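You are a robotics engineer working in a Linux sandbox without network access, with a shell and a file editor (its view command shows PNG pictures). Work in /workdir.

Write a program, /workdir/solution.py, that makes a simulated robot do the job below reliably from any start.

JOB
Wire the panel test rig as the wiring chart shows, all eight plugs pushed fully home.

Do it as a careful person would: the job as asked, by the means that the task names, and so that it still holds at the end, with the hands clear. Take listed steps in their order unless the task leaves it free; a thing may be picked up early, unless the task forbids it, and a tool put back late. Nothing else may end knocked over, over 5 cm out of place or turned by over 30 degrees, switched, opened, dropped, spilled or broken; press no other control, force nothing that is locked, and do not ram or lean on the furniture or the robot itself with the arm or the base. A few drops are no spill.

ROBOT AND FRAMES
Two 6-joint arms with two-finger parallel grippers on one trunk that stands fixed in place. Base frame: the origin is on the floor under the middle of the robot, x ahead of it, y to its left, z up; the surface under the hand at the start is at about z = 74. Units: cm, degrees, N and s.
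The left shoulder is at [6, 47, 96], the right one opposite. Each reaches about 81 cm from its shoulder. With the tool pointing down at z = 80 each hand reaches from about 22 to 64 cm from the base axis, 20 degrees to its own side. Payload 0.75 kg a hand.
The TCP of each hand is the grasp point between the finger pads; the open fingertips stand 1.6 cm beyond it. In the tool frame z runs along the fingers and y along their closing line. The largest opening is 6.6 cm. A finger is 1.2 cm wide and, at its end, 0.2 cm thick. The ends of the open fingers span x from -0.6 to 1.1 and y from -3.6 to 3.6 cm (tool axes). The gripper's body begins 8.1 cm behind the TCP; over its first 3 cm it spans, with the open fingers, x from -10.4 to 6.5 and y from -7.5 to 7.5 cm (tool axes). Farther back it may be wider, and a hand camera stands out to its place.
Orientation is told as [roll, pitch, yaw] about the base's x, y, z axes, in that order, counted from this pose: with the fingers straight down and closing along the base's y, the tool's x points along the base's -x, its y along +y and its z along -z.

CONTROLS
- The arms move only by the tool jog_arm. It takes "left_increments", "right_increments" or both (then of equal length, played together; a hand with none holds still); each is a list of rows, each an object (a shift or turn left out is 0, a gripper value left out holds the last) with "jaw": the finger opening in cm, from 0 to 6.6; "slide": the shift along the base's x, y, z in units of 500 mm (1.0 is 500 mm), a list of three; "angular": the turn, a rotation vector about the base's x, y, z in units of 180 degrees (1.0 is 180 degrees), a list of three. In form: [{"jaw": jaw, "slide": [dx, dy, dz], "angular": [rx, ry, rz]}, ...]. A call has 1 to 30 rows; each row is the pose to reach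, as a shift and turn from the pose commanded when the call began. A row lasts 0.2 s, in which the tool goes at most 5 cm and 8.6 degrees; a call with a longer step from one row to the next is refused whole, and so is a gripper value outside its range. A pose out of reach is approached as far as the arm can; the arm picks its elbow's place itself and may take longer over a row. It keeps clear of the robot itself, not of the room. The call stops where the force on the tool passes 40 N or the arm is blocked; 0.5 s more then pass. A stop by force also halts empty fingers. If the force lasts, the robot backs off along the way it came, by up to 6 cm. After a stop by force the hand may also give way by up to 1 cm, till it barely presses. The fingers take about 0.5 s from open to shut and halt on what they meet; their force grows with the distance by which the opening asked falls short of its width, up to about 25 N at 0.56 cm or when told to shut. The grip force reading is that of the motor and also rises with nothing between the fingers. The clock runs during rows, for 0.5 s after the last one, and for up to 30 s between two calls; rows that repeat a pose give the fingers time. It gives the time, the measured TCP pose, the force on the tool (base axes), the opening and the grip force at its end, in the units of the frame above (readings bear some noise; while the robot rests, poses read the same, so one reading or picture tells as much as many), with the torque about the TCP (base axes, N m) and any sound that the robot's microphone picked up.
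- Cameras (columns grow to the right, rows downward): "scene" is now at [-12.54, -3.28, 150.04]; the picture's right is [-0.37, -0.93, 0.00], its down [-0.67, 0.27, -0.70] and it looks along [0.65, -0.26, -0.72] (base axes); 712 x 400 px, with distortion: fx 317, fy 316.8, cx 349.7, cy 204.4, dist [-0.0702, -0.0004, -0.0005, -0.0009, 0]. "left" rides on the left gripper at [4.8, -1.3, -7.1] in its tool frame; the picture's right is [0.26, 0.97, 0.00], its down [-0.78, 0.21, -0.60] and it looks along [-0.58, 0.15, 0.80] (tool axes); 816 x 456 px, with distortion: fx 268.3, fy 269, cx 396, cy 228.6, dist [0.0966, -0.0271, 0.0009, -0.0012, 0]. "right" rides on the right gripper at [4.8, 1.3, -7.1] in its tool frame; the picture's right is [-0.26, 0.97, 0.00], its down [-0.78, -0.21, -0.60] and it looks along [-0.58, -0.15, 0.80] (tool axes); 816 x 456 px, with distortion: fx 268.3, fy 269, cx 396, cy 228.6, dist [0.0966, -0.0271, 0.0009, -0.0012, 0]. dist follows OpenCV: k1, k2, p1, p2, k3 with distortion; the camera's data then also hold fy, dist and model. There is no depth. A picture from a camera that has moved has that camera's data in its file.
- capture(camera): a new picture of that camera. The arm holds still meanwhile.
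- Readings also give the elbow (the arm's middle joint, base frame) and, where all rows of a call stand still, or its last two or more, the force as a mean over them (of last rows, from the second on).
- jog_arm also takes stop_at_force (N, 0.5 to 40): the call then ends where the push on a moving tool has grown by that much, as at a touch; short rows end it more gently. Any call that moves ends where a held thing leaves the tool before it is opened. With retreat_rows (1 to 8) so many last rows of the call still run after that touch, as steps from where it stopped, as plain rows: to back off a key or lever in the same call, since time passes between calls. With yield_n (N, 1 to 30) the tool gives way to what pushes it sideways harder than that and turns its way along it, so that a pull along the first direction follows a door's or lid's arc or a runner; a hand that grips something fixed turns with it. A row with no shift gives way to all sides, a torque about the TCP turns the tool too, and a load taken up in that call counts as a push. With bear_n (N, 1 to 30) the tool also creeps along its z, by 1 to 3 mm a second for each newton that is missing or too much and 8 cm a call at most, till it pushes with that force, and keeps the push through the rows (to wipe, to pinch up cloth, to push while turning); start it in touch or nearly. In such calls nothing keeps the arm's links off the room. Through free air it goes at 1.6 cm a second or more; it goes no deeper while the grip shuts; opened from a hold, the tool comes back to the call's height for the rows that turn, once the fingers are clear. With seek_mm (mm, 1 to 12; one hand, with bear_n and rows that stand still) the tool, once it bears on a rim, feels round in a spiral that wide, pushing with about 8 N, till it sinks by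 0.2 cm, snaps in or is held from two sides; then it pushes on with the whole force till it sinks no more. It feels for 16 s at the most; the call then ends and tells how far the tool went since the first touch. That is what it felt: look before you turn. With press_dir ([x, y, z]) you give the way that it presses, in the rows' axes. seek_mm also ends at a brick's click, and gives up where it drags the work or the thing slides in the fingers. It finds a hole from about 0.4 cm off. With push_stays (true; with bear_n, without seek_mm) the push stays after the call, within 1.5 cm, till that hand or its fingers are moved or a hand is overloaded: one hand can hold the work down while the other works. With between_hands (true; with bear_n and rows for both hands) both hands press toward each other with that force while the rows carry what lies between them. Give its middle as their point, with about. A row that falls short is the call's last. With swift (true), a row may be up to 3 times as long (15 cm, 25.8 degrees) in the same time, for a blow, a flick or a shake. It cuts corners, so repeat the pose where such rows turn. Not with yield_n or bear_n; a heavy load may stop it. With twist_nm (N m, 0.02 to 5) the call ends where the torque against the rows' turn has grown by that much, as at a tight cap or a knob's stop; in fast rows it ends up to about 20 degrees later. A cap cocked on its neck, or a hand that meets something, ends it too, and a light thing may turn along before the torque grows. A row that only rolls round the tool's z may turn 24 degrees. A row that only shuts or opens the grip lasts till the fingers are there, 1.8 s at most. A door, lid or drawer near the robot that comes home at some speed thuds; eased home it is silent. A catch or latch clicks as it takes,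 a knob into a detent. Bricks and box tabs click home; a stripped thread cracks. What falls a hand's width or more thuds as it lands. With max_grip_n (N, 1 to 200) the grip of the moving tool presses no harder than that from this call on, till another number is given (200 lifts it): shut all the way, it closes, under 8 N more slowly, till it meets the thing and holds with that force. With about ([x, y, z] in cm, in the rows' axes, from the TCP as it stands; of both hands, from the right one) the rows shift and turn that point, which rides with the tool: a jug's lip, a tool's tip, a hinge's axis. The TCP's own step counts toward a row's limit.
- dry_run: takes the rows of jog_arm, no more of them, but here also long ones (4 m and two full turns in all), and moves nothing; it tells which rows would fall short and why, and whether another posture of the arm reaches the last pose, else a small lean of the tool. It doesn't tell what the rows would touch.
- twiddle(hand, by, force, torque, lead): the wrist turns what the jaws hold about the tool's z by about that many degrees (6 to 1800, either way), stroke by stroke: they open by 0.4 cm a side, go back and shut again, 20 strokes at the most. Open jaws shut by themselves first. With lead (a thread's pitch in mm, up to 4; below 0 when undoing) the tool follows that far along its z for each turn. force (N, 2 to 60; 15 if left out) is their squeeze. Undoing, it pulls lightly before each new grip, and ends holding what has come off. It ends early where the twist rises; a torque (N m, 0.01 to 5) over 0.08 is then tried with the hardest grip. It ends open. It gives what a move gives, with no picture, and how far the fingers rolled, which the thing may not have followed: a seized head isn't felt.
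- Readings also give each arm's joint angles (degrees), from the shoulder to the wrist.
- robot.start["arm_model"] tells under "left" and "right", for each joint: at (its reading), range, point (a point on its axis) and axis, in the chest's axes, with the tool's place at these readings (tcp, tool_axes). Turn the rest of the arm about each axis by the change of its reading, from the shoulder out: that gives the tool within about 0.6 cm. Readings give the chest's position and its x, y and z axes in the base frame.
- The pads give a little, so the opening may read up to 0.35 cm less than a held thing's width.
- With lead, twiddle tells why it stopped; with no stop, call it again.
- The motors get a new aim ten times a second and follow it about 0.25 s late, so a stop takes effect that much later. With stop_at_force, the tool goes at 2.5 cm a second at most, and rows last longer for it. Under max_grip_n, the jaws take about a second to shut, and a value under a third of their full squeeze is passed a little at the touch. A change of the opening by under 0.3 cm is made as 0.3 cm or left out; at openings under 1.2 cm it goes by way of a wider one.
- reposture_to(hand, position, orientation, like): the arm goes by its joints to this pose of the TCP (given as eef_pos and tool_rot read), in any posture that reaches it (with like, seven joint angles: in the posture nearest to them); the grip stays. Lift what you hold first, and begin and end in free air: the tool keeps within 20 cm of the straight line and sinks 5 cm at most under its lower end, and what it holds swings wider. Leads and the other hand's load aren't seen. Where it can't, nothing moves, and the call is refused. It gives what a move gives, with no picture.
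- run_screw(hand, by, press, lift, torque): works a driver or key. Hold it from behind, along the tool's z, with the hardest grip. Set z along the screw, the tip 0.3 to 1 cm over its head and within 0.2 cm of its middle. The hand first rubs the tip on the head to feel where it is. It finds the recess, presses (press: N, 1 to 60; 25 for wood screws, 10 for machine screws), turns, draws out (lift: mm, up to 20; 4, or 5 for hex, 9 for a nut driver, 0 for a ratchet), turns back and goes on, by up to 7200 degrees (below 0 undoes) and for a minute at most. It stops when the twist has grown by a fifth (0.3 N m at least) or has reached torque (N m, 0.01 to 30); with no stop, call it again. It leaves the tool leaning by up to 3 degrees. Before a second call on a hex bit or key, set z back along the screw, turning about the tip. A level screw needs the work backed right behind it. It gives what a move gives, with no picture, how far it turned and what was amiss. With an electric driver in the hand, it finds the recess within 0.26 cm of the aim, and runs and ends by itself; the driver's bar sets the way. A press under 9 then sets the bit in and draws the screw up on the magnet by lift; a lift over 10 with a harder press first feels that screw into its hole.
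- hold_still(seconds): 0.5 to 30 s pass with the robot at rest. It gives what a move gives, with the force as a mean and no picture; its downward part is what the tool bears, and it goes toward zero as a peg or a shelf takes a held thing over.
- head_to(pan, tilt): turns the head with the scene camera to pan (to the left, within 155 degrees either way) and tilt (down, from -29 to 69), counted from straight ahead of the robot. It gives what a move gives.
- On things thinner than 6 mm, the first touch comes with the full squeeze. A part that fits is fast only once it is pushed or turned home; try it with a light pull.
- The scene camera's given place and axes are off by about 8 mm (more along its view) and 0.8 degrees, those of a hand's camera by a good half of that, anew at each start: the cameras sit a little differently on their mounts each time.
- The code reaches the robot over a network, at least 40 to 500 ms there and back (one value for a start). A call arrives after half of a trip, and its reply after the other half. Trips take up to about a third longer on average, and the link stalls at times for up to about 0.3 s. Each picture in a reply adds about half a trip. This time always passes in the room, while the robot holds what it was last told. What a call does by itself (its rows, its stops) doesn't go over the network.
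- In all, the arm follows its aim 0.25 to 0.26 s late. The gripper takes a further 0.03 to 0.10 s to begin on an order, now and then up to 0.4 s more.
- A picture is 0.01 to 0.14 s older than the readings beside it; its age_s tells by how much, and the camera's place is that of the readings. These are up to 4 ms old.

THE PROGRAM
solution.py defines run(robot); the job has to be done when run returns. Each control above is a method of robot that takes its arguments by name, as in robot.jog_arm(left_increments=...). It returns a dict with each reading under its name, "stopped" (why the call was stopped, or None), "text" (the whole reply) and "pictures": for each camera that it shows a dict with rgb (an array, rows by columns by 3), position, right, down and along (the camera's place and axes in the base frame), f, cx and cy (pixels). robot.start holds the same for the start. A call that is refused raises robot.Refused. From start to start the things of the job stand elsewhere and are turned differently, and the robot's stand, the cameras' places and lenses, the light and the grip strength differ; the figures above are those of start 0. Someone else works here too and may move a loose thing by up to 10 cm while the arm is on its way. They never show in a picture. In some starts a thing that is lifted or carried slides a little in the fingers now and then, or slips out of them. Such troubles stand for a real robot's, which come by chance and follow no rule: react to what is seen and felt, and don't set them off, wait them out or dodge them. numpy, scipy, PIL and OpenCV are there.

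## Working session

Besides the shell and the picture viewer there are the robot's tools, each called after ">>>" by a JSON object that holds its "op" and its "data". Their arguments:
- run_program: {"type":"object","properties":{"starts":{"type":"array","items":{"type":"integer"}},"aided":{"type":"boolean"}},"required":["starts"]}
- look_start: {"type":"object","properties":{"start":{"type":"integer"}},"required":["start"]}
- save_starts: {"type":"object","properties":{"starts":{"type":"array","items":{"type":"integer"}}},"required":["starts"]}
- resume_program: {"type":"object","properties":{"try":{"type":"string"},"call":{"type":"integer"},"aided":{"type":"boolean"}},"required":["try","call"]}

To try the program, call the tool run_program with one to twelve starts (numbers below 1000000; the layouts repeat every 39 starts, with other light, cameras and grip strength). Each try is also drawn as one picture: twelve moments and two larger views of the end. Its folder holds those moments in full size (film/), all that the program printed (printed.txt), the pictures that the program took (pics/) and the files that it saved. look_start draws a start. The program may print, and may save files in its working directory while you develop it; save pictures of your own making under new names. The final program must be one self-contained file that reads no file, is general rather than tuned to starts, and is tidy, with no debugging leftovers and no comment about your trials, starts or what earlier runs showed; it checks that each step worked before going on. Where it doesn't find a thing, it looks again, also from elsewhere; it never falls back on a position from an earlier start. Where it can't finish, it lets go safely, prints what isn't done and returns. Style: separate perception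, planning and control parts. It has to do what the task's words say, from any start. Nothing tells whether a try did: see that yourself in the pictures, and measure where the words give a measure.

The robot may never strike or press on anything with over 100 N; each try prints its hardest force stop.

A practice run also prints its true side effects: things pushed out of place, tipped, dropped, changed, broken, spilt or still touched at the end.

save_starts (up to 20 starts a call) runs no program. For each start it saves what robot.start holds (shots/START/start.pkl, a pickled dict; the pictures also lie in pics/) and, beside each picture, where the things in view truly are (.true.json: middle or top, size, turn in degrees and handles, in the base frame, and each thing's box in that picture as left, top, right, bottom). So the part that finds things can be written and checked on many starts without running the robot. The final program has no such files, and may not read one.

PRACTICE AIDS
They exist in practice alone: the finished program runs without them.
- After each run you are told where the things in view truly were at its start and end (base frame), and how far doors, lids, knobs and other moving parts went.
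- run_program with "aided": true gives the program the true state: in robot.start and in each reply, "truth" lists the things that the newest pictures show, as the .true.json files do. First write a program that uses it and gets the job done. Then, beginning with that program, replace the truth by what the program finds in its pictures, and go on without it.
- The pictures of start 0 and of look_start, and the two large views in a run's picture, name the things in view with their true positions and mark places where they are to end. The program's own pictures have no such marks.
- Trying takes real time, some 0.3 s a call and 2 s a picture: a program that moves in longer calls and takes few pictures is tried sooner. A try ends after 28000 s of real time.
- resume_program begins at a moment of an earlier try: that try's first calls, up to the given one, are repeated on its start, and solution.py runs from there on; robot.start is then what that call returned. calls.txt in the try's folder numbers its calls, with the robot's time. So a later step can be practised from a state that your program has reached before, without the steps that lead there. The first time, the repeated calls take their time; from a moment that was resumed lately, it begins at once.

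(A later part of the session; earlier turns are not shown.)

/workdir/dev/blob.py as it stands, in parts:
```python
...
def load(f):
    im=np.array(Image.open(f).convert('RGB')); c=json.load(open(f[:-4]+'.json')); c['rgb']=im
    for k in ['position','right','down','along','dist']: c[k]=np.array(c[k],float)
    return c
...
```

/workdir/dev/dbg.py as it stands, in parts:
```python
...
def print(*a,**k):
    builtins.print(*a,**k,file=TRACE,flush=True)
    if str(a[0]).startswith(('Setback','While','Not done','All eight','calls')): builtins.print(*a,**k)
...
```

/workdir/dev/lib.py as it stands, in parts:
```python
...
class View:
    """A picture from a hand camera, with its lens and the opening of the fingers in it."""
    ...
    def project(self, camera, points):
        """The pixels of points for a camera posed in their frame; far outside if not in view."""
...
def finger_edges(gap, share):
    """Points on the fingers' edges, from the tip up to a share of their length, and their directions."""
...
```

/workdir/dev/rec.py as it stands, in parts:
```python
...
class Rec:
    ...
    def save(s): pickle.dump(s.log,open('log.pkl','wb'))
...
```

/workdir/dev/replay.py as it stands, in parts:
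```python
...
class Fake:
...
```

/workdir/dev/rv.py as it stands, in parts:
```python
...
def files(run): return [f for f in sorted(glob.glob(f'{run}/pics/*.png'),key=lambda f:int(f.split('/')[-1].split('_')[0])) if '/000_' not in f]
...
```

>>> {"op": "run_program", "data": {"starts": [73,74,75,77,82,83,86,87], "aided": true}}

```text
start 73: the program ran to its end; ended at 735 s after 442 calls; force stops 1, the hardest at 42 N; side effects: none; picture: runs/024_start73/film.png
truly, at the start (base frame, cm): blue signal lead middle [28.1, 16.2, 75.3]; blue plug middle [38.4, 20.5, 75.6], turned -91.0 degrees; blue plug middle [38.2, 11.5, 75.6], turned -91.0 degrees; red power lead middle [27.8, -1.8, 75.3]; red plug middle [38.1, 2.5, 75.6], turned -91.0 degrees; red plug middle [37.9, -6.5, 75.6], turned -91.0 degrees; white lamp lead middle [27.4, -19.8, 75.3]; white plug middle [37.7, -15.5, 75.6], turned -91.0 degrees; white plug middle [37.5, -24.5, 75.6], turned -91.0 degrees; yellow keypad lead middle [27.0, -37.8, 75.3]; yellow plug middle [37.5, -33.5, 75.6], turned -91.0 degrees; yellow plug middle [37.3, -42.5, 75.6], turned -91.0 degrees; panel test rig middle [36.7, -11.0, 78.3], turned -91.0 degrees; wiring chart middle [69.1, -5.4, 87.3], turned -95.0 degrees
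truly, at the end (base frame, cm): blue signal lead middle [34.3, -21.2, 76.5]; blue plug middle [44.3, -13.1, 78.2], turned -88.0 degrees; blue plug middle [44.0, -29.1, 78.2], turned -93.0 degrees; red power lead middle [35.3, 7.2, 76.4]; red plug middle [45.0, 16.3, 78.2], turned -90.0 degrees; red plug middle [44.6, -2.2, 78.2], turned -92.0 degrees; white lamp lead middle [34.4, -26.9, 76.8]; white plug middle [44.2, -18.4, 78.2], turned -91.0 degrees; white plug middle [43.8, -36.2, 78.3], turned -92.0 degrees; yellow keypad lead middle [34.7, -0.5, 76.5]; yellow plug middle [45.0, 6.3, 78.2], turned -91.0 degrees; yellow plug middle [44.7, -7.4, 78.2], turned -91.0 degrees; panel test rig middle [36.8, -11.0, 78.3], turned -91.0 degrees
Setback: the blue plug has slid in the fingers.
All eight plugs are home.
calls 442 MB 178 pics 84 cpu 52 time 735.1

start 74: the program ran to its end; ended at 812 s after 381 calls; force stops 0; side effects: none; picture: runs/024_start74/film.png
truly, at the start (base frame, cm): blue signal lead middle [28.7, 14.5, 75.3]; blue plug middle [38.8, 19.0, 75.6], turned -90.0 degrees; blue plug middle [38.8, 10.0, 75.6], turned -90.0 degrees; red power lead middle [28.7, -3.5, 75.3]; red plug middle [38.9, 1.0, 75.6], turned -90.0 degrees; red plug middle [38.9, -8.0, 75.6], turned -90.0 degrees; white lamp lead middle [28.7, -21.5, 75.3]; white plug middle [38.8, -17.0, 75.6], turned -90.0 degrees; white plug middle [38.8, -26.0, 75.6], turned -90.0 degrees; yellow keypad lead middle [28.7, -39.5, 75.3]; yellow plug middle [39.1, -35.0, 75.6], turned -90.0 degrees; yellow plug middle [39.1, -44.0, 75.6], turned -90.0 degrees; panel test rig middle [37.8, -12.5, 78.3], turned -90.0 degrees
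truly, at the end (base frame, cm): blue signal lead middle [36.1, -22.4, 76.5]; blue plug middle [45.9, -14.2, 78.2], turned -91.0 degrees; blue plug middle [45.7, -30.4, 78.2], turned -91.0 degrees; red power lead middle [36.7, 5.9, 76.4]; red plug middle [46.3, 15.1, 78.2], turned -90.0 degrees; red plug middle [46.1, -3.4, 78.2], turned -91.0 degrees; white lamp lead middle [36.1, -28.2, 76.6]; white plug middle [45.9, -19.6, 78.2], turned -91.0 degrees; white plug middle [45.6, -37.4, 78.2], turned -91.0 degrees; yellow keypad lead middle [36.2, -1.6, 76.7]; yellow plug middle [46.4, 5.1, 78.2], turned -91.0 degrees; yellow plug middle [46.3, -8.6, 78.2], turned -91.0 degrees; panel test rig middle [38.4, -12.3, 78.3], turned -91.0 degrees
All eight plugs are home.
calls 381 MB 181 pics 78 cpu 49 time 811.9

start 75: the program ran to its end; ended at 718 s after 391 calls; force stops 0; side effects: none; picture: runs/024_start75/film.png
truly, at the start (base frame, cm): blue signal lead middle [39.6, 4.8, 75.3]; blue plug middle [49.9, 8.9, 75.6], turned -92.0 degrees; blue plug middle [49.6, -0.1, 75.6], turned -92.0 degrees; red power lead middle [39.0, -13.3, 75.3]; red plug middle [49.4, -9.1, 75.6], turned -92.0 degrees; red plug middle [49.1, -18.1, 75.6], turned -92.0 degrees; white lamp lead middle [38.5, -31.2, 75.3]; white plug middle [48.8, -27.1, 75.6], turned -92.0 degrees; white plug middle [48.5, -36.1, 75.6], turned -92.0 degrees; yellow keypad lead middle [38.0, -49.2, 75.3]; yellow plug middle [48.5, -45.1, 75.6], turned -92.0 degrees; yellow plug middle [48.3, -54.1, 75.6], turned -92.0 degrees; panel test rig middle [47.9, -22.5, 78.3], turned -92.0 degrees
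truly, at the end (base frame, cm): blue signal lead middle [45.5, -32.6, 76.5]; blue plug middle [55.5, -24.6, 78.2], turned -92.0 degrees; blue plug middle [55.0, -40.7, 78.2], turned -93.0 degrees; red power lead middle [46.6, -4.2, 76.5]; red plug middle [56.4, 4.7, 78.2], turned -91.0 degrees; red plug middle [55.8, -13.8, 78.1], turned -93.0 degrees; white lamp lead middle [45.4, -38.4, 76.6]; white plug middle [55.3, -30.0, 78.1], turned -92.0 degrees; white plug middle [54.8, -47.8, 78.2], turned -92.0 degrees; yellow keypad lead middle [46.0, -11.9, 76.6]; yellow plug middle [56.3, -5.3, 78.2], turned -92.0 degrees; yellow plug middle [55.9, -19.0, 78.2], turned -92.0 degrees; panel test rig middle [48.0, -22.6, 78.3], turned -92.0 degrees
All eight plugs are home.
calls 391 MB 179 pics 79 cpu 49 time 717.5

start 77: the program ran to its end; ended at 580 s after 344 calls; force stops 0; side effects: none; picture: runs/024_start77/film.png
truly, at the start (base frame, cm): blue signal lead middle [38.7, 4.5, 75.3]; blue plug middle [48.8, 9.0, 75.6], turned -90.0 degrees; blue plug middle [48.8, 0.0, 75.6], turned -90.0 degrees; red power lead middle [38.7, -13.5, 75.3]; red plug middle [48.9, -9.0, 75.6], turned -90.0 degrees; red plug middle [48.9, -18.0, 75.6], turned -90.0 degrees; white lamp lead middle [38.7, -31.5, 75.3]; white plug middle [48.9, -27.0, 75.6], turned -90.0 degrees; white plug middle [48.9, -36.0, 75.6], turned -90.0 degrees; yellow keypad lead middle [38.7, -49.5, 75.3]; yellow plug middle [49.1, -45.0, 75.6], turned -90.0 degrees; yellow plug middle [49.1, -54.0, 75.6], turned -90.0 degrees; panel test rig middle [47.8, -22.5, 78.3], turned -90.0 degrees
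truly, at the end (base frame, cm): blue signal lead middle [45.6, -32.8, 76.5]; blue plug middle [55.4, -24.3, 78.2], turned -88.0 degrees; blue plug middle [55.4, -40.4, 78.2], turned -91.0 degrees; red power lead middle [45.9, -4.2, 76.5]; red plug middle [55.4, 5.0, 78.2], turned -90.0 degrees; red plug middle [55.4, -13.5, 78.2], turned -90.0 degrees; white lamp lead middle [45.8, -38.4, 76.6]; white plug middle [55.4, -29.7, 78.1], turned -90.0 degrees; white plug middle [55.4, -47.5, 78.2], turned -90.0 degrees; yellow keypad lead middle [45.5, -11.9, 76.6]; yellow plug middle [55.6, -5.0, 78.2], turned -90.0 degrees; yellow plug middle [55.6, -18.7, 78.2], turned -90.0 degrees; panel test rig middle [47.9, -22.5, 78.3], turned -90.0 degrees
All eight plugs are home.
calls 344 MB 177 pics 74 cpu 45 time 580.1

start 82: the program ran to its end; ended at 992 s after 453 calls; force stops 0; side effects: none; picture: runs/024_start82/film.png
truly, at the start (base frame, cm): blue signal lead middle [28.5, 20.5, 75.3]; blue plug middle [38.8, 24.7, 75.6], turned -92.0 degrees; blue plug middle [38.6, 15.7, 75.6], turned -91.0 degrees; red power lead middle [28.1, 2.5, 75.3]; red plug middle [38.4, 6.7, 75.6], turned -92.0 degrees; red plug middle [38.1, -2.3, 75.6], turned -91.0 degrees; white lamp lead middle [27.6, -15.5, 75.3]; white plug middle [37.9, -11.3, 75.6], turned -92.0 degrees; white plug middle [37.6, -20.3, 75.6], turned -92.0 degrees; yellow keypad lead middle [27.1, -33.5, 75.3]; yellow plug middle [37.6, -29.3, 75.6], turned -92.0 degrees; yellow plug middle [37.4, -38.3, 75.6], turned -91.0 degrees; panel test rig middle [36.9, -6.7, 78.3], turned -92.0 degrees; wiring chart middle [67.4, -5.3, 87.3], turned -88.0 degrees
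truly, at the end (base frame, cm): blue signal lead middle [34.1, -17.4, 76.4]; blue plug middle [44.0, -9.3, 78.2], turned -89.0 degrees; blue plug middle [43.7, -25.4, 78.2], turned -91.0 degrees; red power lead middle [34.9, 11.0, 76.4]; red plug middle [44.6, 20.1, 78.2], turned -91.0 degrees; red plug middle [44.3, 1.6, 78.2], turned -92.0 degrees; white lamp lead middle [34.1, -23.1, 76.7]; white plug middle [43.9, -14.6, 78.2], turned -91.0 degrees; white plug middle [43.6, -32.4, 78.2], turned -91.0 degrees; yellow keypad lead middle [34.4, 3.5, 76.5]; yellow plug middle [44.7, 10.1, 78.2], turned -91.0 degrees; yellow plug middle [44.4, -3.6, 78.2], turned -91.0 degrees; panel test rig middle [36.5, -7.3, 78.3], turned -91.0 degrees
Setback: the rig is not where it was.
Setback: the white plug has slid in the fingers.
All eight plugs are home.
calls 453 MB 182 pics 92 cpu 61 time 992.0

start 83: the program ran to its end; ended at 659 s after 329 calls; force stops 0; side effects: none; picture: runs/024_start83/film.png
truly, at the start (base frame, cm): blue signal lead middle [30.3, 15.9, 75.3]; blue plug middle [40.5, 20.4, 75.6], turned -90.0 degrees; blue plug middle [40.5, 11.4, 75.6], turned -90.0 degrees; red power lead middle [30.3, -2.1, 75.3]; red plug middle [40.5, 2.4, 75.6], turned -90.0 degrees; red plug middle [40.5, -6.6, 75.6], turned -90.0 degrees; white lamp lead middle [30.2, -20.1, 75.3]; white plug middle [40.4, -15.6, 75.6], turned -90.0 degrees; white plug middle [40.4, -24.6, 75.6], turned -90.0 degrees; yellow keypad lead middle [30.2, -38.1, 75.3]; yellow plug middle [40.6, -33.6, 75.6], turned -90.0 degrees; yellow plug middle [40.6, -42.6, 75.6], turned -90.0 degrees; panel test rig middle [39.4, -11.1, 78.3], turned -90.0 degrees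; wiring chart middle [69.1, -5.6, 87.3], turned -96.0 degrees
truly, at the end (base frame, cm): blue signal lead middle [37.2, -21.1, 76.5]; blue plug middle [47.0, -13.0, 78.2], turned -89.0 degrees; blue plug middle [46.9, -29.1, 78.2], turned -92.0 degrees; red power lead middle [37.5, 7.1, 76.4]; red plug middle [47.1, 16.4, 78.2], turned -89.0 degrees; red plug middle [47.0, -2.1, 78.2], turned -90.0 degrees; white lamp lead middle [37.3, -27.0, 76.7]; white plug middle [47.0, -18.3, 78.2], turned -90.0 degrees; white plug middle [46.9, -36.1, 78.2], turned -90.0 degrees; yellow keypad lead middle [37.1, -0.4, 76.7]; yellow plug middle [47.3, 6.4, 78.2], turned -90.0 degrees; yellow plug middle [47.3, -7.3, 78.2], turned -90.0 degrees; panel test rig middle [39.5, -11.1, 78.3], turned -90.0 degrees
All eight plugs are home.
calls 329 MB 178 pics 71 cpu 43 time 658.6

start 86: the program ran to its end; ended at 590 s after 331 calls; force stops 0; side effects: none; picture: runs/024_start86/film.png
truly, at the start (base frame, cm): blue signal lead middle [37.8, 4.9, 75.3]; blue plug middle [48.0, 9.5, 75.6], turned -89.0 degrees; blue plug middle [48.1, 0.5, 75.6], turned -89.0 degrees; red power lead middle [38.1, -13.2, 75.3]; red plug middle [48.2, -8.5, 75.6], turned -89.0 degrees; red plug middle [48.4, -17.5, 75.6], turned -89.0 degrees; white lamp lead middle [38.4, -31.1, 75.3]; white plug middle [48.5, -26.5, 75.6], turned -89.0 degrees; white plug middle [48.6, -35.5, 75.6], turned -89.0 degrees; yellow keypad lead middle [38.7, -49.1, 75.3]; yellow plug middle [49.0, -44.5, 75.6], turned -89.0 degrees; yellow plug middle [49.2, -53.5, 75.6], turned -89.0 degrees; panel test rig middle [47.4, -22.0, 78.3], turned -89.0 degrees
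truly, at the end (base frame, cm): blue signal lead middle [45.4, -32.4, 76.5]; blue plug middle [55.0, -23.7, 78.2], turned -88.0 degrees; blue plug middle [55.2, -39.9, 78.2], turned -89.0 degrees; red power lead middle [45.2, -3.7, 76.5]; red plug middle [54.6, 5.6, 78.2], turned -88.0 degrees; red plug middle [54.9, -12.9, 78.2], turned -89.0 degrees; white lamp lead middle [45.6, -37.9, 76.6]; white plug middle [55.1, -29.1, 78.2], turned -89.0 degrees; white plug middle [55.3, -46.9, 78.2], turned -89.0 degrees; yellow keypad lead middle [44.9, -11.5, 76.6]; yellow plug middle [54.9, -4.4, 78.2], turned -89.0 degrees; yellow plug middle [55.2, -18.1, 78.2], turned -89.0 degrees; panel test rig middle [47.4, -22.0, 78.3], turned -89.0 degrees
All eight plugs are home.
calls 331 MB 174 pics 71 cpu 43 time 589.9

start 87: the program ran to its end; ended at 564 s after 342 calls; force stops 0; side effects: none; picture: runs/024_start87/film.png
truly, at the start (base frame, cm): blue signal lead middle [29.8, 6.2, 75.3]; blue plug middle [40.2, 10.2, 75.6], turned -93.0 degrees; blue plug middle [39.7, 1.2, 75.6], turned -93.0 degrees; red power lead middle [28.9, -11.8, 75.3]; red plug middle [39.3, -7.8, 75.6], turned -93.0 degrees; red plug middle [38.8, -16.8, 75.6], turned -93.0 degrees; white lamp lead middle [28.0, -29.8, 75.3]; white plug middle [38.4, -25.8, 75.6], turned -93.0 degrees; white plug middle [37.9, -34.8, 75.6], turned -93.0 degrees; yellow keypad lead middle [27.0, -47.7, 75.3]; yellow plug middle [37.7, -43.8, 75.6], turned -93.0 degrees; yellow plug middle [37.2, -52.8, 75.6], turned -93.0 degrees; panel test rig middle [37.5, -21.3, 78.3], turned -93.0 degrees; wiring chart middle [68.4, -26.4, 87.3], turned -88.0 degrees
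truly, at the end (base frame, cm): blue signal lead middle [34.9, -31.0, 76.5]; blue plug middle [45.0, -23.5, 78.2], turned -93.0 degrees; blue plug middle [44.2, -39.5, 78.2], turned -95.0 degrees; red power lead middle [36.6, -2.9, 76.5]; red plug middle [46.6, 5.8, 78.2], turned -92.0 degrees; red plug middle [45.6, -12.6, 78.2], turned -93.0 degrees; white lamp lead middle [34.7, -37.0, 76.7]; white plug middle [44.8, -28.8, 78.2], turned -93.0 degrees; white plug middle [43.9, -46.6, 78.2], turned -93.0 degrees; yellow keypad lead middle [35.8, -10.6, 76.5]; yellow plug middle [46.3, -4.2, 78.2], turned -93.0 degrees; yellow plug middle [45.6, -17.9, 78.2], turned -93.0 degrees; panel test rig middle [37.6, -21.3, 78.3], turned -93.0 degrees
All eight plugs are home.
calls 342 MB 178 pics 74 cpu 51 time 563.7
```

```bash
cd /workdir; dev/brief.sh 024 | sed -E 's/ [rbwy][LR](\/[0-9]+)?\([-0-9,]*\)>\([-0-9,]*\)/./g; s/\([-0-9,]*\)!\[ok [0-9]+st (1[0-9]|2[0-5])N -?0\.[01][0-9]\*\]//g'; grep -h " brace" runs/024*/trace.txt
```

```text
== 024_start73
 rR wR.... bR bR(-5,4,42)!
  Setback: the blue plug has slid in the fingers.
 bR(-5,3,41)!<held -18deg -0.06 0.24>[MISS 8st 35N -0.29][MISS 9st 35N -0.21]<held 10deg 0.08 -0.31>[ok 9st 30N 0.22]{B}[ok 3st 12N 0.03*] rL(-6,14,-4)!{B}[ok 6st 21N 0.05*]... yR(-15,-19,-38)!{B}[ok 6st 19N 0.03*] yL(-15,10,43)!
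     #368 ['stopped in row 4 (right hand): the force on the tool passed its limit at 42 N (the readings are from after the stop); the commanded pose is now the measured one']
{B}[ok 7st 25N 0.02*] wR(-6,-14,3)!{B}[ok 6st 19N 0.04*]
  All eight plugs are home.
  calls 442 MB 178 pics 84 cpu 52 time 735.1

== 024_start74
 rR wR.... bR bR rL(-6,13,-9)![ok 8st 22N 0.47]<insp -0.58 q1.00>{B}[ok 10st 29N 0.09*]... yR(-15,-18,-35)!{B}[ok 7st 21N 0.03*] yR wR(-6,-14,2)!{B}[ok 5st 18N -0.03*]
  All eight plugs are home.
  calls 381 MB 181 pics 78 cpu 49 time 811.9

== 024_start75
 rR wR(-6,-5,-1)!<held -13deg -0.06 0.02>[ok 5st 15N -0.09*].... bR bR(-5,3,35)!<held -12deg 0.03 0.23>[ok 8st 34N -0.08]{B}[ok 10st 37N 0.13] rR/30... yR(-15,-19,-38)!{B}[ok 6st 18N -0.03*] yR wR(-6,-14,3)!{B}[MISS 5st 12N -0.68][ok 5st 24N 0.01*]
  All eight plugs are home.
  calls 391 MB 179 pics 79 cpu 49 time 717.5

== 024_start77
 rR wR.... bR bR(-5,3,36)![ok 8st 32N 0.07*] rR/30... yR yR wR
  All eight plugs are home.
  calls 344 MB 177 pics 74 cpu 45 time 580.1

== 024_start82
 rL wR.... bR bR rL.... yL yR(-7,-0,-32)!
     #303 ['stopped in row 3 (right hand): the arm was blocked; the commanded pose is now the measured one']
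[MISS 9st 29N -0.66]<pic65 like 0.190 ink 2.4><pic65 like 0.539 ink 2.4>
  Setback: the rig is not where it was.
<pic71 like 0.202 ink 5.6> yR(-6,-0,-33)!<pic73 like 0.708 ink 1.5><held 3deg -0.33 0.18>[ok 8st 31N -0.03*] wR(-6,-14,2)![MISS 5st 20N -0.68]<held 14deg -0.37 -0.53>[MISS 5st 23N -0.70]
  Setback: the white plug has slid in the fingers.
 wR(-6,-14,10)!<hover 0.76><held 6deg -0.67 0.19>[ok 5st 18N -0.01*]
  All eight plugs are home.
  calls 453 MB 182 pics 92 cpu 61 time 992.0

== 024_start83
 rR wR... bR bR rL... yR yR wR
  All eight plugs are home.
  calls 329 MB 178 pics 71 cpu 43 time 658.6

== 024_start86
 rR(-6,5,0)![ok 7st 26N 0.03*] wR... bR bR rR/30(-6,13,-2)![ok 6st 26N 0.05*]... yR(-15,-18,-36)!<held -4deg 0.04 -0.02>[ok 6st 22N 0.05*] yR wR(-6,-13,3)!<hover 0.73><held 1deg -0.50 -0.05>[ok 6st 23N -0.01*]
  All eight plugs are home.
  calls 331 MB 174 pics 71 cpu 43 time 589.9

== 024_start87
 rR wR.... bR(-5,-3,-12)![ok 7st 30N 0.02*] bR rR... yR yR(-15,10,41)![ok 7st 26N -0.02*] wR
  All eight plugs are home.
  calls 342 MB 178 pics 74 cpu 51 time 563.7

   #236 brace (-8.69 19.94 -0.03 | -179.4 10.6 -179.9) [-8.9  9.1 23.6]
   #265 brace (-8.69 2.17 0.07 | 179.2 11.0 -179.9) [-7.4 -8.2 22.8]
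   #336 brace (-8.99 32.05 -0.01 | -180.0 10.4 -179.7) [-8.8  6.5 24.5]
   #368 brace (-9.01 -21.32 0.04 | -179.8 10.3 179.6) [-1.9 -1.1  1.3]
   #401 brace (-8.75 13.81 0.09 | -179.4 10.8 179.9) [-6.8 10.7 23.6]
   #205 brace (-8.89 5.03 0.08 | 179.8 10.2 -179.6) [-9.5 -9.9 22.9]
   #281 brace (-8.98 32.22 0.16 | 180.0 10.2 -179.8) [-10.2   7.8  23.8]
   #341 brace (-8.68 13.85 0.19 | -179.7 11.1 180.0) [-8.  11.8 23. ]
   #178 brace (-8.56 31.66 0.02 | -179.4 10.8 180.0) [-9.   7.8 21.4]
   #280 brace (-8.63 31.86 0.03 | -179.3 10.9 -179.9) [-8.6  8.9 21.8]
   #338 brace (-8.51 31.78 0.03 | -179.2 11.1 179.9) [-10.    9.9  22.7]
```

```bash
cd /workdir && echo 75; grep -A26 "MOVE blue right.*-1.80" runs/024_start75/trace.txt | grep -v " like " | cut -c1-250; grep "inspect blue" runs/024_start75/trace.txt | tail -2; echo 73; awk '/Setback/{f=1} f' runs/024_start73/trace.txt | head -42 | grep -v -E " like |survey" | cut -c1-250
```

```text
75
MOVE blue right lean 20 (-4.60 2.99 0.60 | 0.0 0.0 35.4) -> (0.00 -1.80 3.20 | 0.0 0.0 0.0) end 0
   hover (-4.70 3.09 0.60 | -0.1 0.1 37.7) q1.00 TRUE (-5.83 2.21 0.60|38 90) (-1.32 -17.94 3.20|0 90)
   #152 took gap 2.48 held [ 0.    0.23  0.   -0.2   0.   -0.07]
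   heldfit q0.84
   held change [ -0.02 -11.82   0.07   0.03   0.     0.23] plug (-2.73 -1.72 3.07 | -0.4 -11.6 0.3) TRUE (-4.09 -1.73 2.80|0 103) (-1.32 -17.94 3.20|0 90)
   creep (-1.30 -1.77 3.24)   creep (-1.02 -1.78 3.14)   creep (-0.88 -1.77 3.12)   before press (-0.88 -1.77 3.12 | 0.1 0.3 0.2) F 9
   #168 press True -0.77/3 -0.71/11 -0.71/15 -0.70/13 -0.41/12 -0.33/28 -0.12/22 -0.09/34 -0.08/0 (-0.08 -1.80 3.38 | -0.0 -0.2 0.1) 2.48
   inspect blue (-0.06 -1.78 3.19 | -0.4 0.5 -0.1) q1.00 TRUE (-1.48 -1.74 3.30|0 87) (-1.32 -17.94 3.20|-1 90)
#175 t=306 pic40 survey r(-6.5,13.4,-7,q1.0) r(-6.4,13.6,-4,q1.0) y(-6.5,-31.5,-1,q1.0) y(-6.5,-22.5,-1,q1.0) w(-6.4,-13.5,3,q0.7)
   #178 brace (-8.56 31.66 0.02 | -179.4 10.8 180.0) [-9.   7.8 21.4]
   #184 took gap 2.5 held [ 0.    0.69  0.   -0.32  0.   -0.23]
   before press (-0.06 -1.73 3.19 | 0.0 0.5 -0.5) F 2
   #195 press True -0.06/3 0.05/2 0.05/4 0.06/6 0.06/16 0.08/18 0.10/20 0.11/27 0.13/30 0.14/37 0.13/-3 (0.13 -1.78 3.21 | -0.3 -0.4 -0.0) 2.48
   unbrace (-8.40 31.57 0.05 | -179.1 11.3 179.9) [-6.4  6.3 22.6]
   inspect blue (0.03 -1.79 3.20 | -0.5 -0.0 -0.2) q1.00 TRUE (-1.48 -1.74 3.20|0 90) (-1.42 -17.95 3.20|-1 91)
#204 t=358 pic44 survey r(-6.5,13.4,-7,q1.0) r(-6.4,13.6,-4,q1.0) y(-6.5,-31.5,0,q1.0) y(-6.5,-22.6,-1,q1.0) w(-6.4,-13.6,3,q0.7)
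MOVE red right lean 30 (-6.53 13.38 0.65 | -0.0 0.1 -6.9) -> (0.00 27.50 3.20 | 30.0 0.0 0.0) end 0
   inspect blue (-0.05 -17.98 3.20 | 0.3 -0.1 -1.0) q0.97 TRUE (-1.38 -1.74 3.20|0 90) (-1.32 -17.84 3.20|-1 91)
   inspect blue (0.01 -1.79 3.20 | -0.2 0.1 -0.1) q1.00 TRUE (-1.38 -1.74 3.20|0 90) (-1.32 -17.84 3.20|-1 91)
73
Setback: the blue plug has slid in the fingers.
MOVE blue right lean 20 (-4.59 3.32 0.60 | 0.2 0.1 40.9) -> (0.00 -1.80 3.20 | 0.0 0.0 0.0) end 0
   hover (-4.64 3.46 0.60 | -0.1 0.1 42.4) q1.00 TRUE (-5.69 2.46 0.60|42 90) (-1.44 -17.97 3.30|-1 87)
   #176 took gap 2.49 held [ 0.    0.06  0.   -0.11  0.   -0.03]
   heldfit q0.98
   held change [ -0.55 -18.     0.49  -0.06   0.01   0.24] plug (-2.76 -1.86 3.05 | -1.2 -17.2 1.2) TRUE (-4.12 -1.92 2.60|1 109) (-1.44 -17.97 3.30|-1 88)
   creep (-1.19 -1.77 3.23)   creep (-0.96 -1.76 3.22)   creep (-0.87 -1.79 3.20)   before press (-0.87 -1.79 3.20 | -0.1 0.1 0.0) F 7
   #192 press False -0.83/6 -0.71/10 -0.64/14 -0.48/14 -0.41/21 -0.28/28 -0.28/27 -0.27/35 -0.29/3 (-0.29 -1.74 3.36 | -0.1 0.1 0.0) 2.49
   heldfit q0.97
   held change [ 0.24  1.04 -0.49 -0.05 -0.01 -0.1 ] plug (-2.40 -1.54 4.12 | 1.1 0.4 -0.4) TRUE (-3.82 -1.51 4.10|-1 89) (-1.44 -17.97 3.30|-1 88)
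   creep (-1.29 -1.86 3.21)   creep (-0.94 -1.91 3.19)   creep (-0.87 -1.67 3.22)   before press (-0.87 -1.67 3.22 | 0.2 0.1 0.1) F 7
   #209 press False -0.84/8 -0.66/6 -0.62/13 -0.49/13 -0.42/20 -0.34/24 -0.23/28 -0.22/31 -0.19/35 -0.21/2 (-0.21 -1.76 3.24 | 0.2 -0.2 0.1) 2.49
   heldfit q0.96
   held change [-0.51  9.54  0.85  0.08  0.01 -0.31] plug (-3.88 -1.74 3.70 | -1.4 11.0 1.1) TRUE (-5.32 -1.74 4.00|2 80) (-1.54 -17.97 3.20|-1 89)
   creep (-1.21 -1.75 3.12)   creep (-0.98 -1.89 3.11)   creep (-0.87 -1.75 3.17)   before press (-0.87 -1.75 3.17 | 0.2 0.1 -0.0) F 4
   #226 press True -0.83/7 -0.74/7 -0.63/13 -0.49/14 -0.38/19 -0.28/23 -0.10/23 -0.07/29 0.23/30 0.22/4 (0.22 -1.74 3.43 | -0.1 -0.3 0.1) 2.49
   inspect blue (-0.12 -1.79 3.18 | 0.9 0.5 -0.7) q1.00 TRUE (-1.62 -1.77 3.30|-1 87) (-1.54 -17.97 3.20|-1 90)
   #236 brace (-8.69 19.94 -0.03 | -179.4 10.6 -179.9) [-8.9  9.1 23.6]
   #242 took gap 2.49 held [ 0.    0.13  0.   -0.09  0.   -0.03]
   before press (-0.12 -1.80 3.18 | 0.9 0.5 -1.0) F 6
   #246 press True -0.13/8 -0.12/10 0.03/12* 0.03/2 (0.03 -1.80 3.17 | 0.0 -0.1 -0.2) 2.49
   unbrace (-8.51 19.79 -0.03 | -179.0 10.7 -179.7) [-6.7  6.8 21.9]
   inspect blue (-0.04 -1.80 3.20 | -0.4 0.2 -0.3) q1.00 TRUE (-1.52 -1.87 3.30|-1 88) (-1.54 -17.97 3.20|-2 90)
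MOVE red left lean 20 (-6.31 13.57 0.65 | 0.0 0.1 -4.2) -> (0.00 27.50 3.20 | 0.0 0.0 0.0) end 0
   hover (-6.34 13.55 0.65 | 0.0 0.0 -5.2) q1.00 TRUE (-7.69 13.62 0.60|-5 90) (-1.40 8.93 3.20|0 90)
```

```bash
cd /workdir && grep -B9 -A62 "#303 \[" runs/024_start82/trace.txt | grep -v survey | cut -c1-235
```

```text
MOVE yellow right lean 20 (-6.80 -0.06 0.60 | -0.1 0.0 -32.0) -> (0.00 3.80 3.20 | 0.0 0.0 0.0) end 1
   #283 pic63 r like 0.942 ink 9.4 [ 0.03 -0.03  0.04 -0.   -0.02  0.04] 
   hover (-6.73 0.14 0.60 | -0.5 0.1 -29.6) q1.00 TRUE (-1.36 17.48 3.20|0 91) (-7.78 0.74 0.60|-29 90)
   #287 took gap 1.08 held [ 0.   -0.02  0.    0.01  0.    0.08]
   #290 pic64 r like 0.840 ink 1.1 [ 0.07 -0.06  0.13  0.01  0.01  0.  ] 
   heldfit q0.81
   held change [-0.    2.11 -0.12 -0.23 -0.01  0.19] plug (-3.04 3.31 2.75 | -0.4 2.3 -0.3) TRUE (-1.36 17.48 3.20|0 91) (-4.06 3.17 2.60|0 90)
   creep (-1.80 3.90 3.16)   creep (-1.54 3.94 3.19)   creep (-1.54 3.95 3.17)   before press (-1.54 3.95 3.17 | 0.1 -0.0 0.3) F 4
   #303 ['stopped in row 3 (right hand): the arm was blocked; the commanded pose is now the measured one']
   #304 press False -1.53/4 -1.50/3 -1.45/9 -0.86/9 -0.71/17 -0.68/21 -0.63/21 -0.59/29 -0.66/0 -0.66/-0 (-0.66 3.87 3.66 | -0.0 0.5 -0.3) 1.08
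   #307 pic65 r like 0.190 ink 2.4 [0. 0. 0. 0. 0. 0.] NOT LOCATED
   #307 pic65 r like 0.539 ink 2.4 [0. 0. 0. 0. 0. 0.] NOT LOCATED
Setback: the rig is not where it was.
   #322 pic67 r like 0.985 ink 9.9 [-5.02 -3.21  4.29  0.63  0.33 -0.65] 
   #322 pic67 r like 0.989 ink 6.2 [-0.07 -0.32  0.2   0.05 -0.05 -0.1 ] 
   #327 pic69 l like 0.989 ink 6.3 [ 2.4  -0.2  -1.95  0.69 -0.62  0.44] 
   #327 pic69 l like 0.988 ink 4.0 [-0.03  0.02 -0.04 -0.14  0.03 -0.  ] 
rig (44.60 -7.97 75.40 | -0.1 0.0 -1.8) true (45.15 -7.36 75.00 | 0.0 0.0 -1.0)
   #329 pic70 l like 0.952 ink 2.8 [ 0.08 -0.05  0.22  0.05  0.01 -0.01] 
   #330 pic71 r like 0.202 ink 5.6 [0. 0. 0. 0. 0. 0.] NOT LOCATED
   #330 pic71 r like 0.917 ink 6.6 [ 0.08  0.39  0.13 -0.3   0.11 -0.12] 
MOVE yellow right lean 20 (-5.69 -0.08 0.60 | -0.1 0.1 -33.4) -> (0.00 3.80 3.20 | 0.0 0.0 0.0) end 1
   #332 pic72 r like 0.929 ink 9.8 [ 0.31  0.04  0.03  0.16 -0.3  -0.  ] 
   hover (-5.67 0.03 0.60 | -0.5 0.1 -31.8) q1.00 TRUE (-0.95 17.44 3.20|0 91) (-6.66 0.64 0.60|-32 90)
   #336 took gap 1.08 held [ 0.   -0.01  0.   -0.05  0.    0.06]
   #339 pic73 r like 0.708 ink 1.5 [0. 0. 0. 0. 0. 0.] NOT LOCATED
   heldfit q0.87
   held change [ 0.04  3.38 -0.27 -0.33 -0.01  0.18] plug (-3.02 3.47 2.82 | -0.6 3.5 -0.9) TRUE (-0.95 17.44 3.20|0 91) (-3.81 3.39 2.70|-1 90)
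   creep (-1.81 3.82 3.24)   creep (-1.54 3.78 3.24)   creep (-1.51 3.80 3.21)   before press (-1.51 3.80 3.21 | -0.1 0.2 -0.1) F 10
   #352 press True -1.32/10 -1.25/12 -0.97/18 -0.93/20 -0.90/24 -0.86/25 -0.76/29 0.04/31* -0.03/3 (-0.03 3.81 3.37 | 0.5 -1.1 0.1) 1.08
   #356 pic74 r like 0.965 ink 5.5 [-0.15 -0.04 -0.05 -0.02  0.18  0.02] 
   inspect yellow (0.00 3.79 3.20 | -3.4 -0.1 -0.6) q1.00 TRUE (-0.95 17.44 3.20|0 90) (-1.11 3.74 3.20|-1 91)
   #358 pic75 l like 0.939 ink 3.0 [-0.03  0.03  0.2  -0.08 -0.03  0.01] 
   #360 pic76 r like 0.896 ink 6.8 [-0.13  0.18 -0.01 -0.01 -0.01 -0.07] 
MOVE white right lean 20 (-6.18 -13.84 0.60 | 0.1 0.1 2.2) -> (0.00 -25.00 3.20 | 0.0 0.0 0.0) end 1
   #362 pic77 r like 0.986 ink 4.1 [ 0.07 -0.1   0.03  0.04 -0.06  0.06] 
   hover (-6.21 -13.59 0.60 | -0.2 0.2 2.0) q0.98 TRUE (-1.42 -7.27 3.20|-1 91) (-7.71 -13.68 0.60|2 90)
   #367 took gap 1.5 held [ 0.   -0.13  0.   -0.01  0.    0.09]
   #370 pic78 r like 0.910 ink 1.6 [-0.01 -0.16 -0.03  0.06 -0.02  0.13] 
   heldfit q0.81
   held change [ 0.    3.2  -0.07 -0.24 -0.    0.18] plug (-2.86 -25.32 3.14 | -0.3 3.2 -0.4) TRUE (-1.42 -7.27 3.20|-1 91) (-4.20 -25.52 3.00|-1 91)
   creep (-1.25 -25.07 3.26)   creep (-1.14 -25.10 3.13)   creep (-1.12 -24.98 2.81)   before press (-1.12 -24.98 2.81 | -0.3 0.7 -0.0) F 14
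   #380 press False -1.12/7 -1.06/7 -1.00/12 -1.00/16 -0.72/20 -0.68/7 (-0.68 -24.94 3.57 | 0.2 -0.9 0.4) 1.5
   #383 pic79 r like 0.935 ink 2.0 [-0.08 -0.01  0.03 -0.14  0.01  0.02] 
   heldfit q0.77
   held change [-0.11 13.58 -0.03 -0.37 -0.   -0.53] plug (-3.21 -24.86 3.02 | 0.2 13.2 0.6) TRUE (-1.42 -7.27 3.20|0 91) (-4.41 -25.02 3.10|0 79)
   creep (-1.30 -24.94 3.14)   creep (-1.17 -25.07 3.11)   creep (-1.14 -25.05 2.95)   before press (-1.14 -25.05 2.95 | -0.2 0.7 -0.2) F 11
   #393 press False -1.12/14 -1.15/8 -1.12/15 -0.94/18 -0.70/23 -0.70/5 (-0.70 -24.88 3.62 | 0.4 -0.8 0.2) 1.47
   #396 pic80 r like 0.925 ink 1.5 [-0.12  0.2  -0.03 -0.19 -0.06 -0.01] 
   heldfit q0.69
Setback: the white plug has slid in the fingers.
   #407 pic81 l like 0.941 ink 3.0 [0.03 0.01 0.01 0.01 0.04 0.01] 
   #408 pic82 r like 0.904 ink 6.9 [ 0.19  0.22 -0.23 -0.09  0.08  0.03] 
MOVE white right lean 20 (-5.55 -14.30 0.60 | 0.0 0.2 9.5) -> (0.00 -25.00 3.20 | 0.0 0.0 0.0) end 1
   #410 pic83 r like 0.987 ink 3.7 [-0.1  -0.02  0.17 -0.09 -0.01 -0.02] 
   hover (-5.19 -13.92 0.60 | -0.1 0.0 6.2) q0.76 TRUE (-1.52 -7.27 3.20|0 91) (-7.20 -14.17 0.70|6 87)
   #414 took gap 1.5 held [ 0.    0.19  0.   -0.26  0.   -0.22]
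   #417 pic84 r like 0.934 ink 2.1 [-0.08 -0.04  0.03  0.01 -0.04  0.03] 
   heldfit q0.77
   held change [ 0.04  6.37  0.17 -0.67  0.    0.19] plug (-3.42 -25.00 2.95 | -0.1 6.9 0.4) TRUE (-1.52 -7.27 3.20|0 91) (-4.71 -25.13 2.80|1 88)
   creep (-1.15 -25.00 3.18)   creep (-1.14 -24.98 3.19)   creep (-0.97 -24.99 3.09)   before press (-0.97 -24.99 3.09 | -0.1 0.1 0.2) F 13
   #427 press True -0.83/9 -0.75/11 -0.71/14 -0.57/18 -0.08/17* -0.01/4 (-0.01 -24.99 3.51 | 0.4 -0.6 0.1) 1.47
   #431 pic85 r like 0.990 ink 2.7 [ 0.06 -0.1  -0.11 -0.05  0.06 -0.  ] 
   inspect white (0.03 -25.00 3.21 | 2.3 -0.1 0.1) q0.99 TRUE (-1.42 -7.17 3.20|0 91) (-1.41 -24.97 3.20|0 89)
   #434 pic86 l like 0.982 ink 5.1 [ 0.15 -0.07  0.04  0.01 -0.1   0.03] 
   inspect red (0.01 9.01 3.20 | 3.1 0.1 0.0) q1.00 TRUE (-1.33 27.54 3.20|0 90) (-1.31 9.03 3.20|-1 90)
   #437 pic87 r like 0.992 ink 1.7 [ 0.11 -0.02 -0.13  0.06  0.02 -0.03] 
   inspect white (-0.02 -7.20 3.21 | 1.4 -0.3 0.2) q0.93 TRUE (-1.42 -7.17 3.20|0 91) (-1.41 -24.97 3.20|0 89)
```

```bash
cd /workdir && head -128 runs/024_start82/trace.txt | grep -E "held|press" | cut -c1-200 | head -24; python3 dev/rv.py runs/024_start82 2 0.8 64 65 73 78 2>&1 | tail -2; python3 - <<'E'
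import pickle,numpy as np
V=pickle.load(open('/workdir/runs/024_start82/views.pkl','rb'))
last={}
for i,n,s,p,g,m in V:
    if s not in last or not np.allclose(last[s],m): print(i,s,m[:3,3].round(2),m[:3,2].round(3)); last[s]=m
E
```

```text
   #21 took gap 1.19 held [ 0.    0.15  0.   -0.12  0.   -0.09]
   heldfit q1.00
   held change [-0.03 -3.48  0.05  0.06 -0.    0.01] plug (-2.50 9.28 2.71 | 0.4 -3.1 0.1) TRUE (-7.92 13.44 0.60|0 90) (-3.87 9.28 2.70|1 93)
   creep (-1.35 8.90 3.13)   creep (-1.17 9.03 3.20)   creep (-0.93 8.99 3.17)   before press (-0.93 8.99 3.17 | 0.1 0.2 0.1) F 3
   #34 press True -0.75/6 -0.67/12 -0.54/16 -0.43/20 0.03/22* 0.02/-1 (0.02 8.97 3.18 | 0.0 -0.3 0.1) 1.19
   #47 took gap 1.47 held [ 0.    0.5   0.   -0.29  0.   -0.18]
   heldfit q0.96
   held change [-0.07  2.57  0.28 -0.13  0.    0.06] plug (-2.62 -7.60 2.88 | -0.7 2.8 -0.1) TRUE (-3.78 -7.62 2.80|0 90) (-7.78 -13.57 0.60|1 90)
   creep (-1.11 -7.06 3.14)   creep (-1.08 -7.10 3.13)   creep (-1.08 -7.15 3.16)   before press (-1.08 -7.15 3.16 | -0.4 0.2 0.1) F 6
   #61 press True -0.98/5 -0.88/8 -0.78/10 -0.65/11 -0.56/17 -0.00/19* -0.04/0 (-0.04 -7.16 3.55 | 0.5 -0.5 -0.0) 1.47
   #74 took gap 2.48 held [ 0.    0.32  0.   -0.24  0.   -0.1 ]
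   #87 took gap 2.48 held [ 0.    0.14  0.   -0.21  0.   -0.1 ]
   #100 took gap 2.48 held [ 0.    0.06  0.   -0.11  0.    0.08]
   #113 took gap 2.48 held [ 0.   -0.04  0.   -0.14  0.   -0.04]
   #126 took gap 2.48 held [ 0.    0.23  0.   -0.07  0.   -0.1 ]
   heldfit q0.93
   held change [-0.12  2.72  0.16 -0.1  -0.    0.08] plug (-2.50 -18.45 2.98 | -0.7 3.3 0.0) TRUE (-5.74 2.51 0.60|36 90) (-3.70 -18.53 2.90|0 89)
   creep (-1.14 -18.00 3.24)   creep (-1.11 -18.06 3.12)   creep (-0.85 -17.94 3.17)   before press (-0.85 -17.94 3.17 | -0.1 0.4 -0.0) F 8
   #139 press True -0.81/7 -0.68/10 -0.62/14 -0.54/16 -0.09/12* -0.00/1 (-0.00 -18.00 3.48 | 0.2 -0.7 -0.1) 2.48
   #152 took gap 2.48 held [ 0.    0.31  0.   -0.33  0.   -0.13]
   heldfit q0.82
   held change [-0.23  2.43  0.47 -0.09  0.01  0.17] plug (-2.89 -2.04 2.86 | -0.9 3.0 0.4) TRUE (-4.17 -2.13 2.80|1 89) (-1.32 -18.04 3.20|0 90)
   creep (-1.18 -1.79 3.06)   creep (-1.08 -1.81 3.14)   creep (-0.97 -1.69 3.17)   before press (-0.97 -1.69 3.17 | -0.2 0.1 0.0) F 6
   #167 press True -0.93/4 -0.88/4 -0.77/7 -0.74/13 -0.60/15 -0.42/21 0.02/22* -0.03/2 (-0.03 -1.75 3.62 | 0.3 -0.1 -0.1) 2.48
        ~~~~~~~~~~~~~~~~~~~~~~~~~~~~~~~~~^^^
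IndexError: list index out of range
1 right [ 4.8  1.3 -7.1] [-0.577 -0.153  0.802]
3 left [ 4.8 -1.3 -7.1] [-0.577  0.153  0.802]
5 left [ 4.65 -1.87 -7.34] [-0.581  0.151  0.799]
6 right [ 3.96  1.55 -6.99] [-0.582 -0.151  0.799]
70 left [ 4.64 -1.87 -7.32] [-0.581  0.152  0.8  ]
71 right [ 3.98  1.53 -7.08] [-0.582 -0.151  0.799]
```

View /workdir/view/a.png

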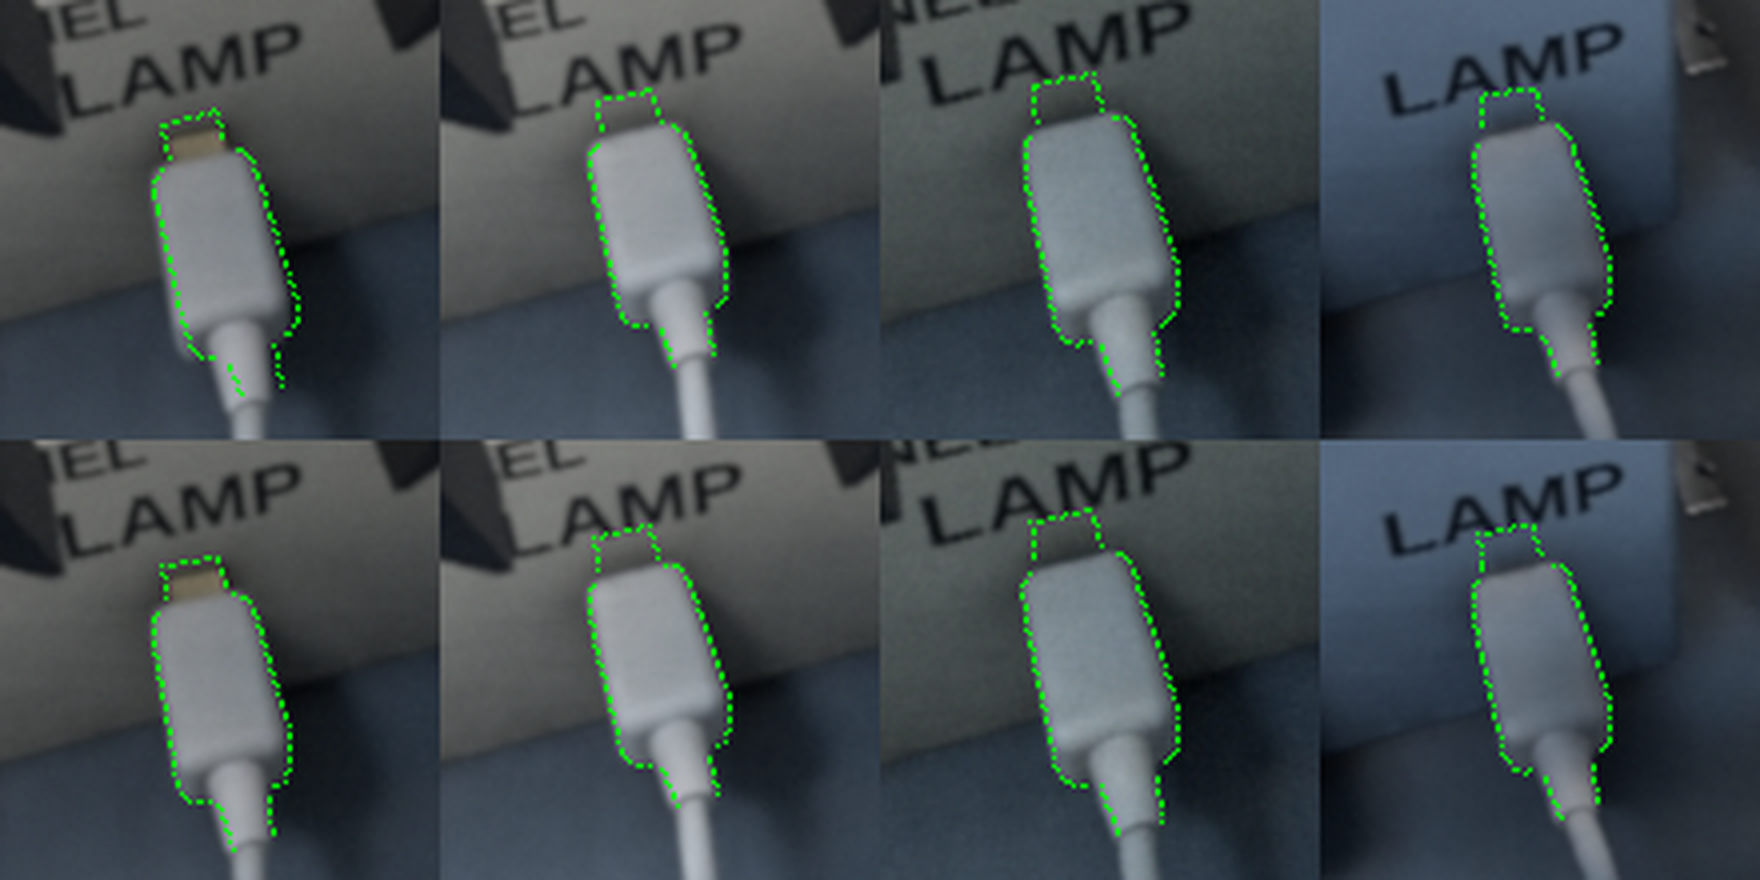

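```bash
cd /workdir && cat > dev/t34.py <<'E'
from replay import *
run=sys.argv[1]; pics=[int(a) for a in sys.argv[2:]]
V={v[0]:v for v in pickle.load(open(run+'/views.pkl','rb'))}
F=Fake(run); caps=[o for n,_,o in F.log if n=='capture']
ims=[]
for i in pics:
    _,n,s,pose,gap,m=V[i]; m=V[max(i,6) if s=='right' else max(i,5)][5] if i<5 else m
    p=dict(caps[i-1]['pictures'][s]); p['rgb']=np.array(Image.open(F.files[i-1]).convert('RGB'))
    v=View(p,gap); im=(255*(v.rgb/255)**.6).astype(np.uint8).copy()
    for q in v.project(m,finger_edges(gap,1)[0]): cv2.circle(im,tuple(int(a) for a in q),1,(0,255,0),-1)
    ims.append(im)
rows=[np.hstack(ims[k:k+2]) for k in range(0,len(ims),2)]
Image.fromarray(np.vstack(rows)).save('view/a.png'); print(v.focal,v.centre,v.lens)
E
python3 dev/t34.py runs/024_start82 1 2 64 78
```

```text
[268.3 269. ] [396.  228.6] [ 0.1  -0.03  0.   -0.    0.  ]
```

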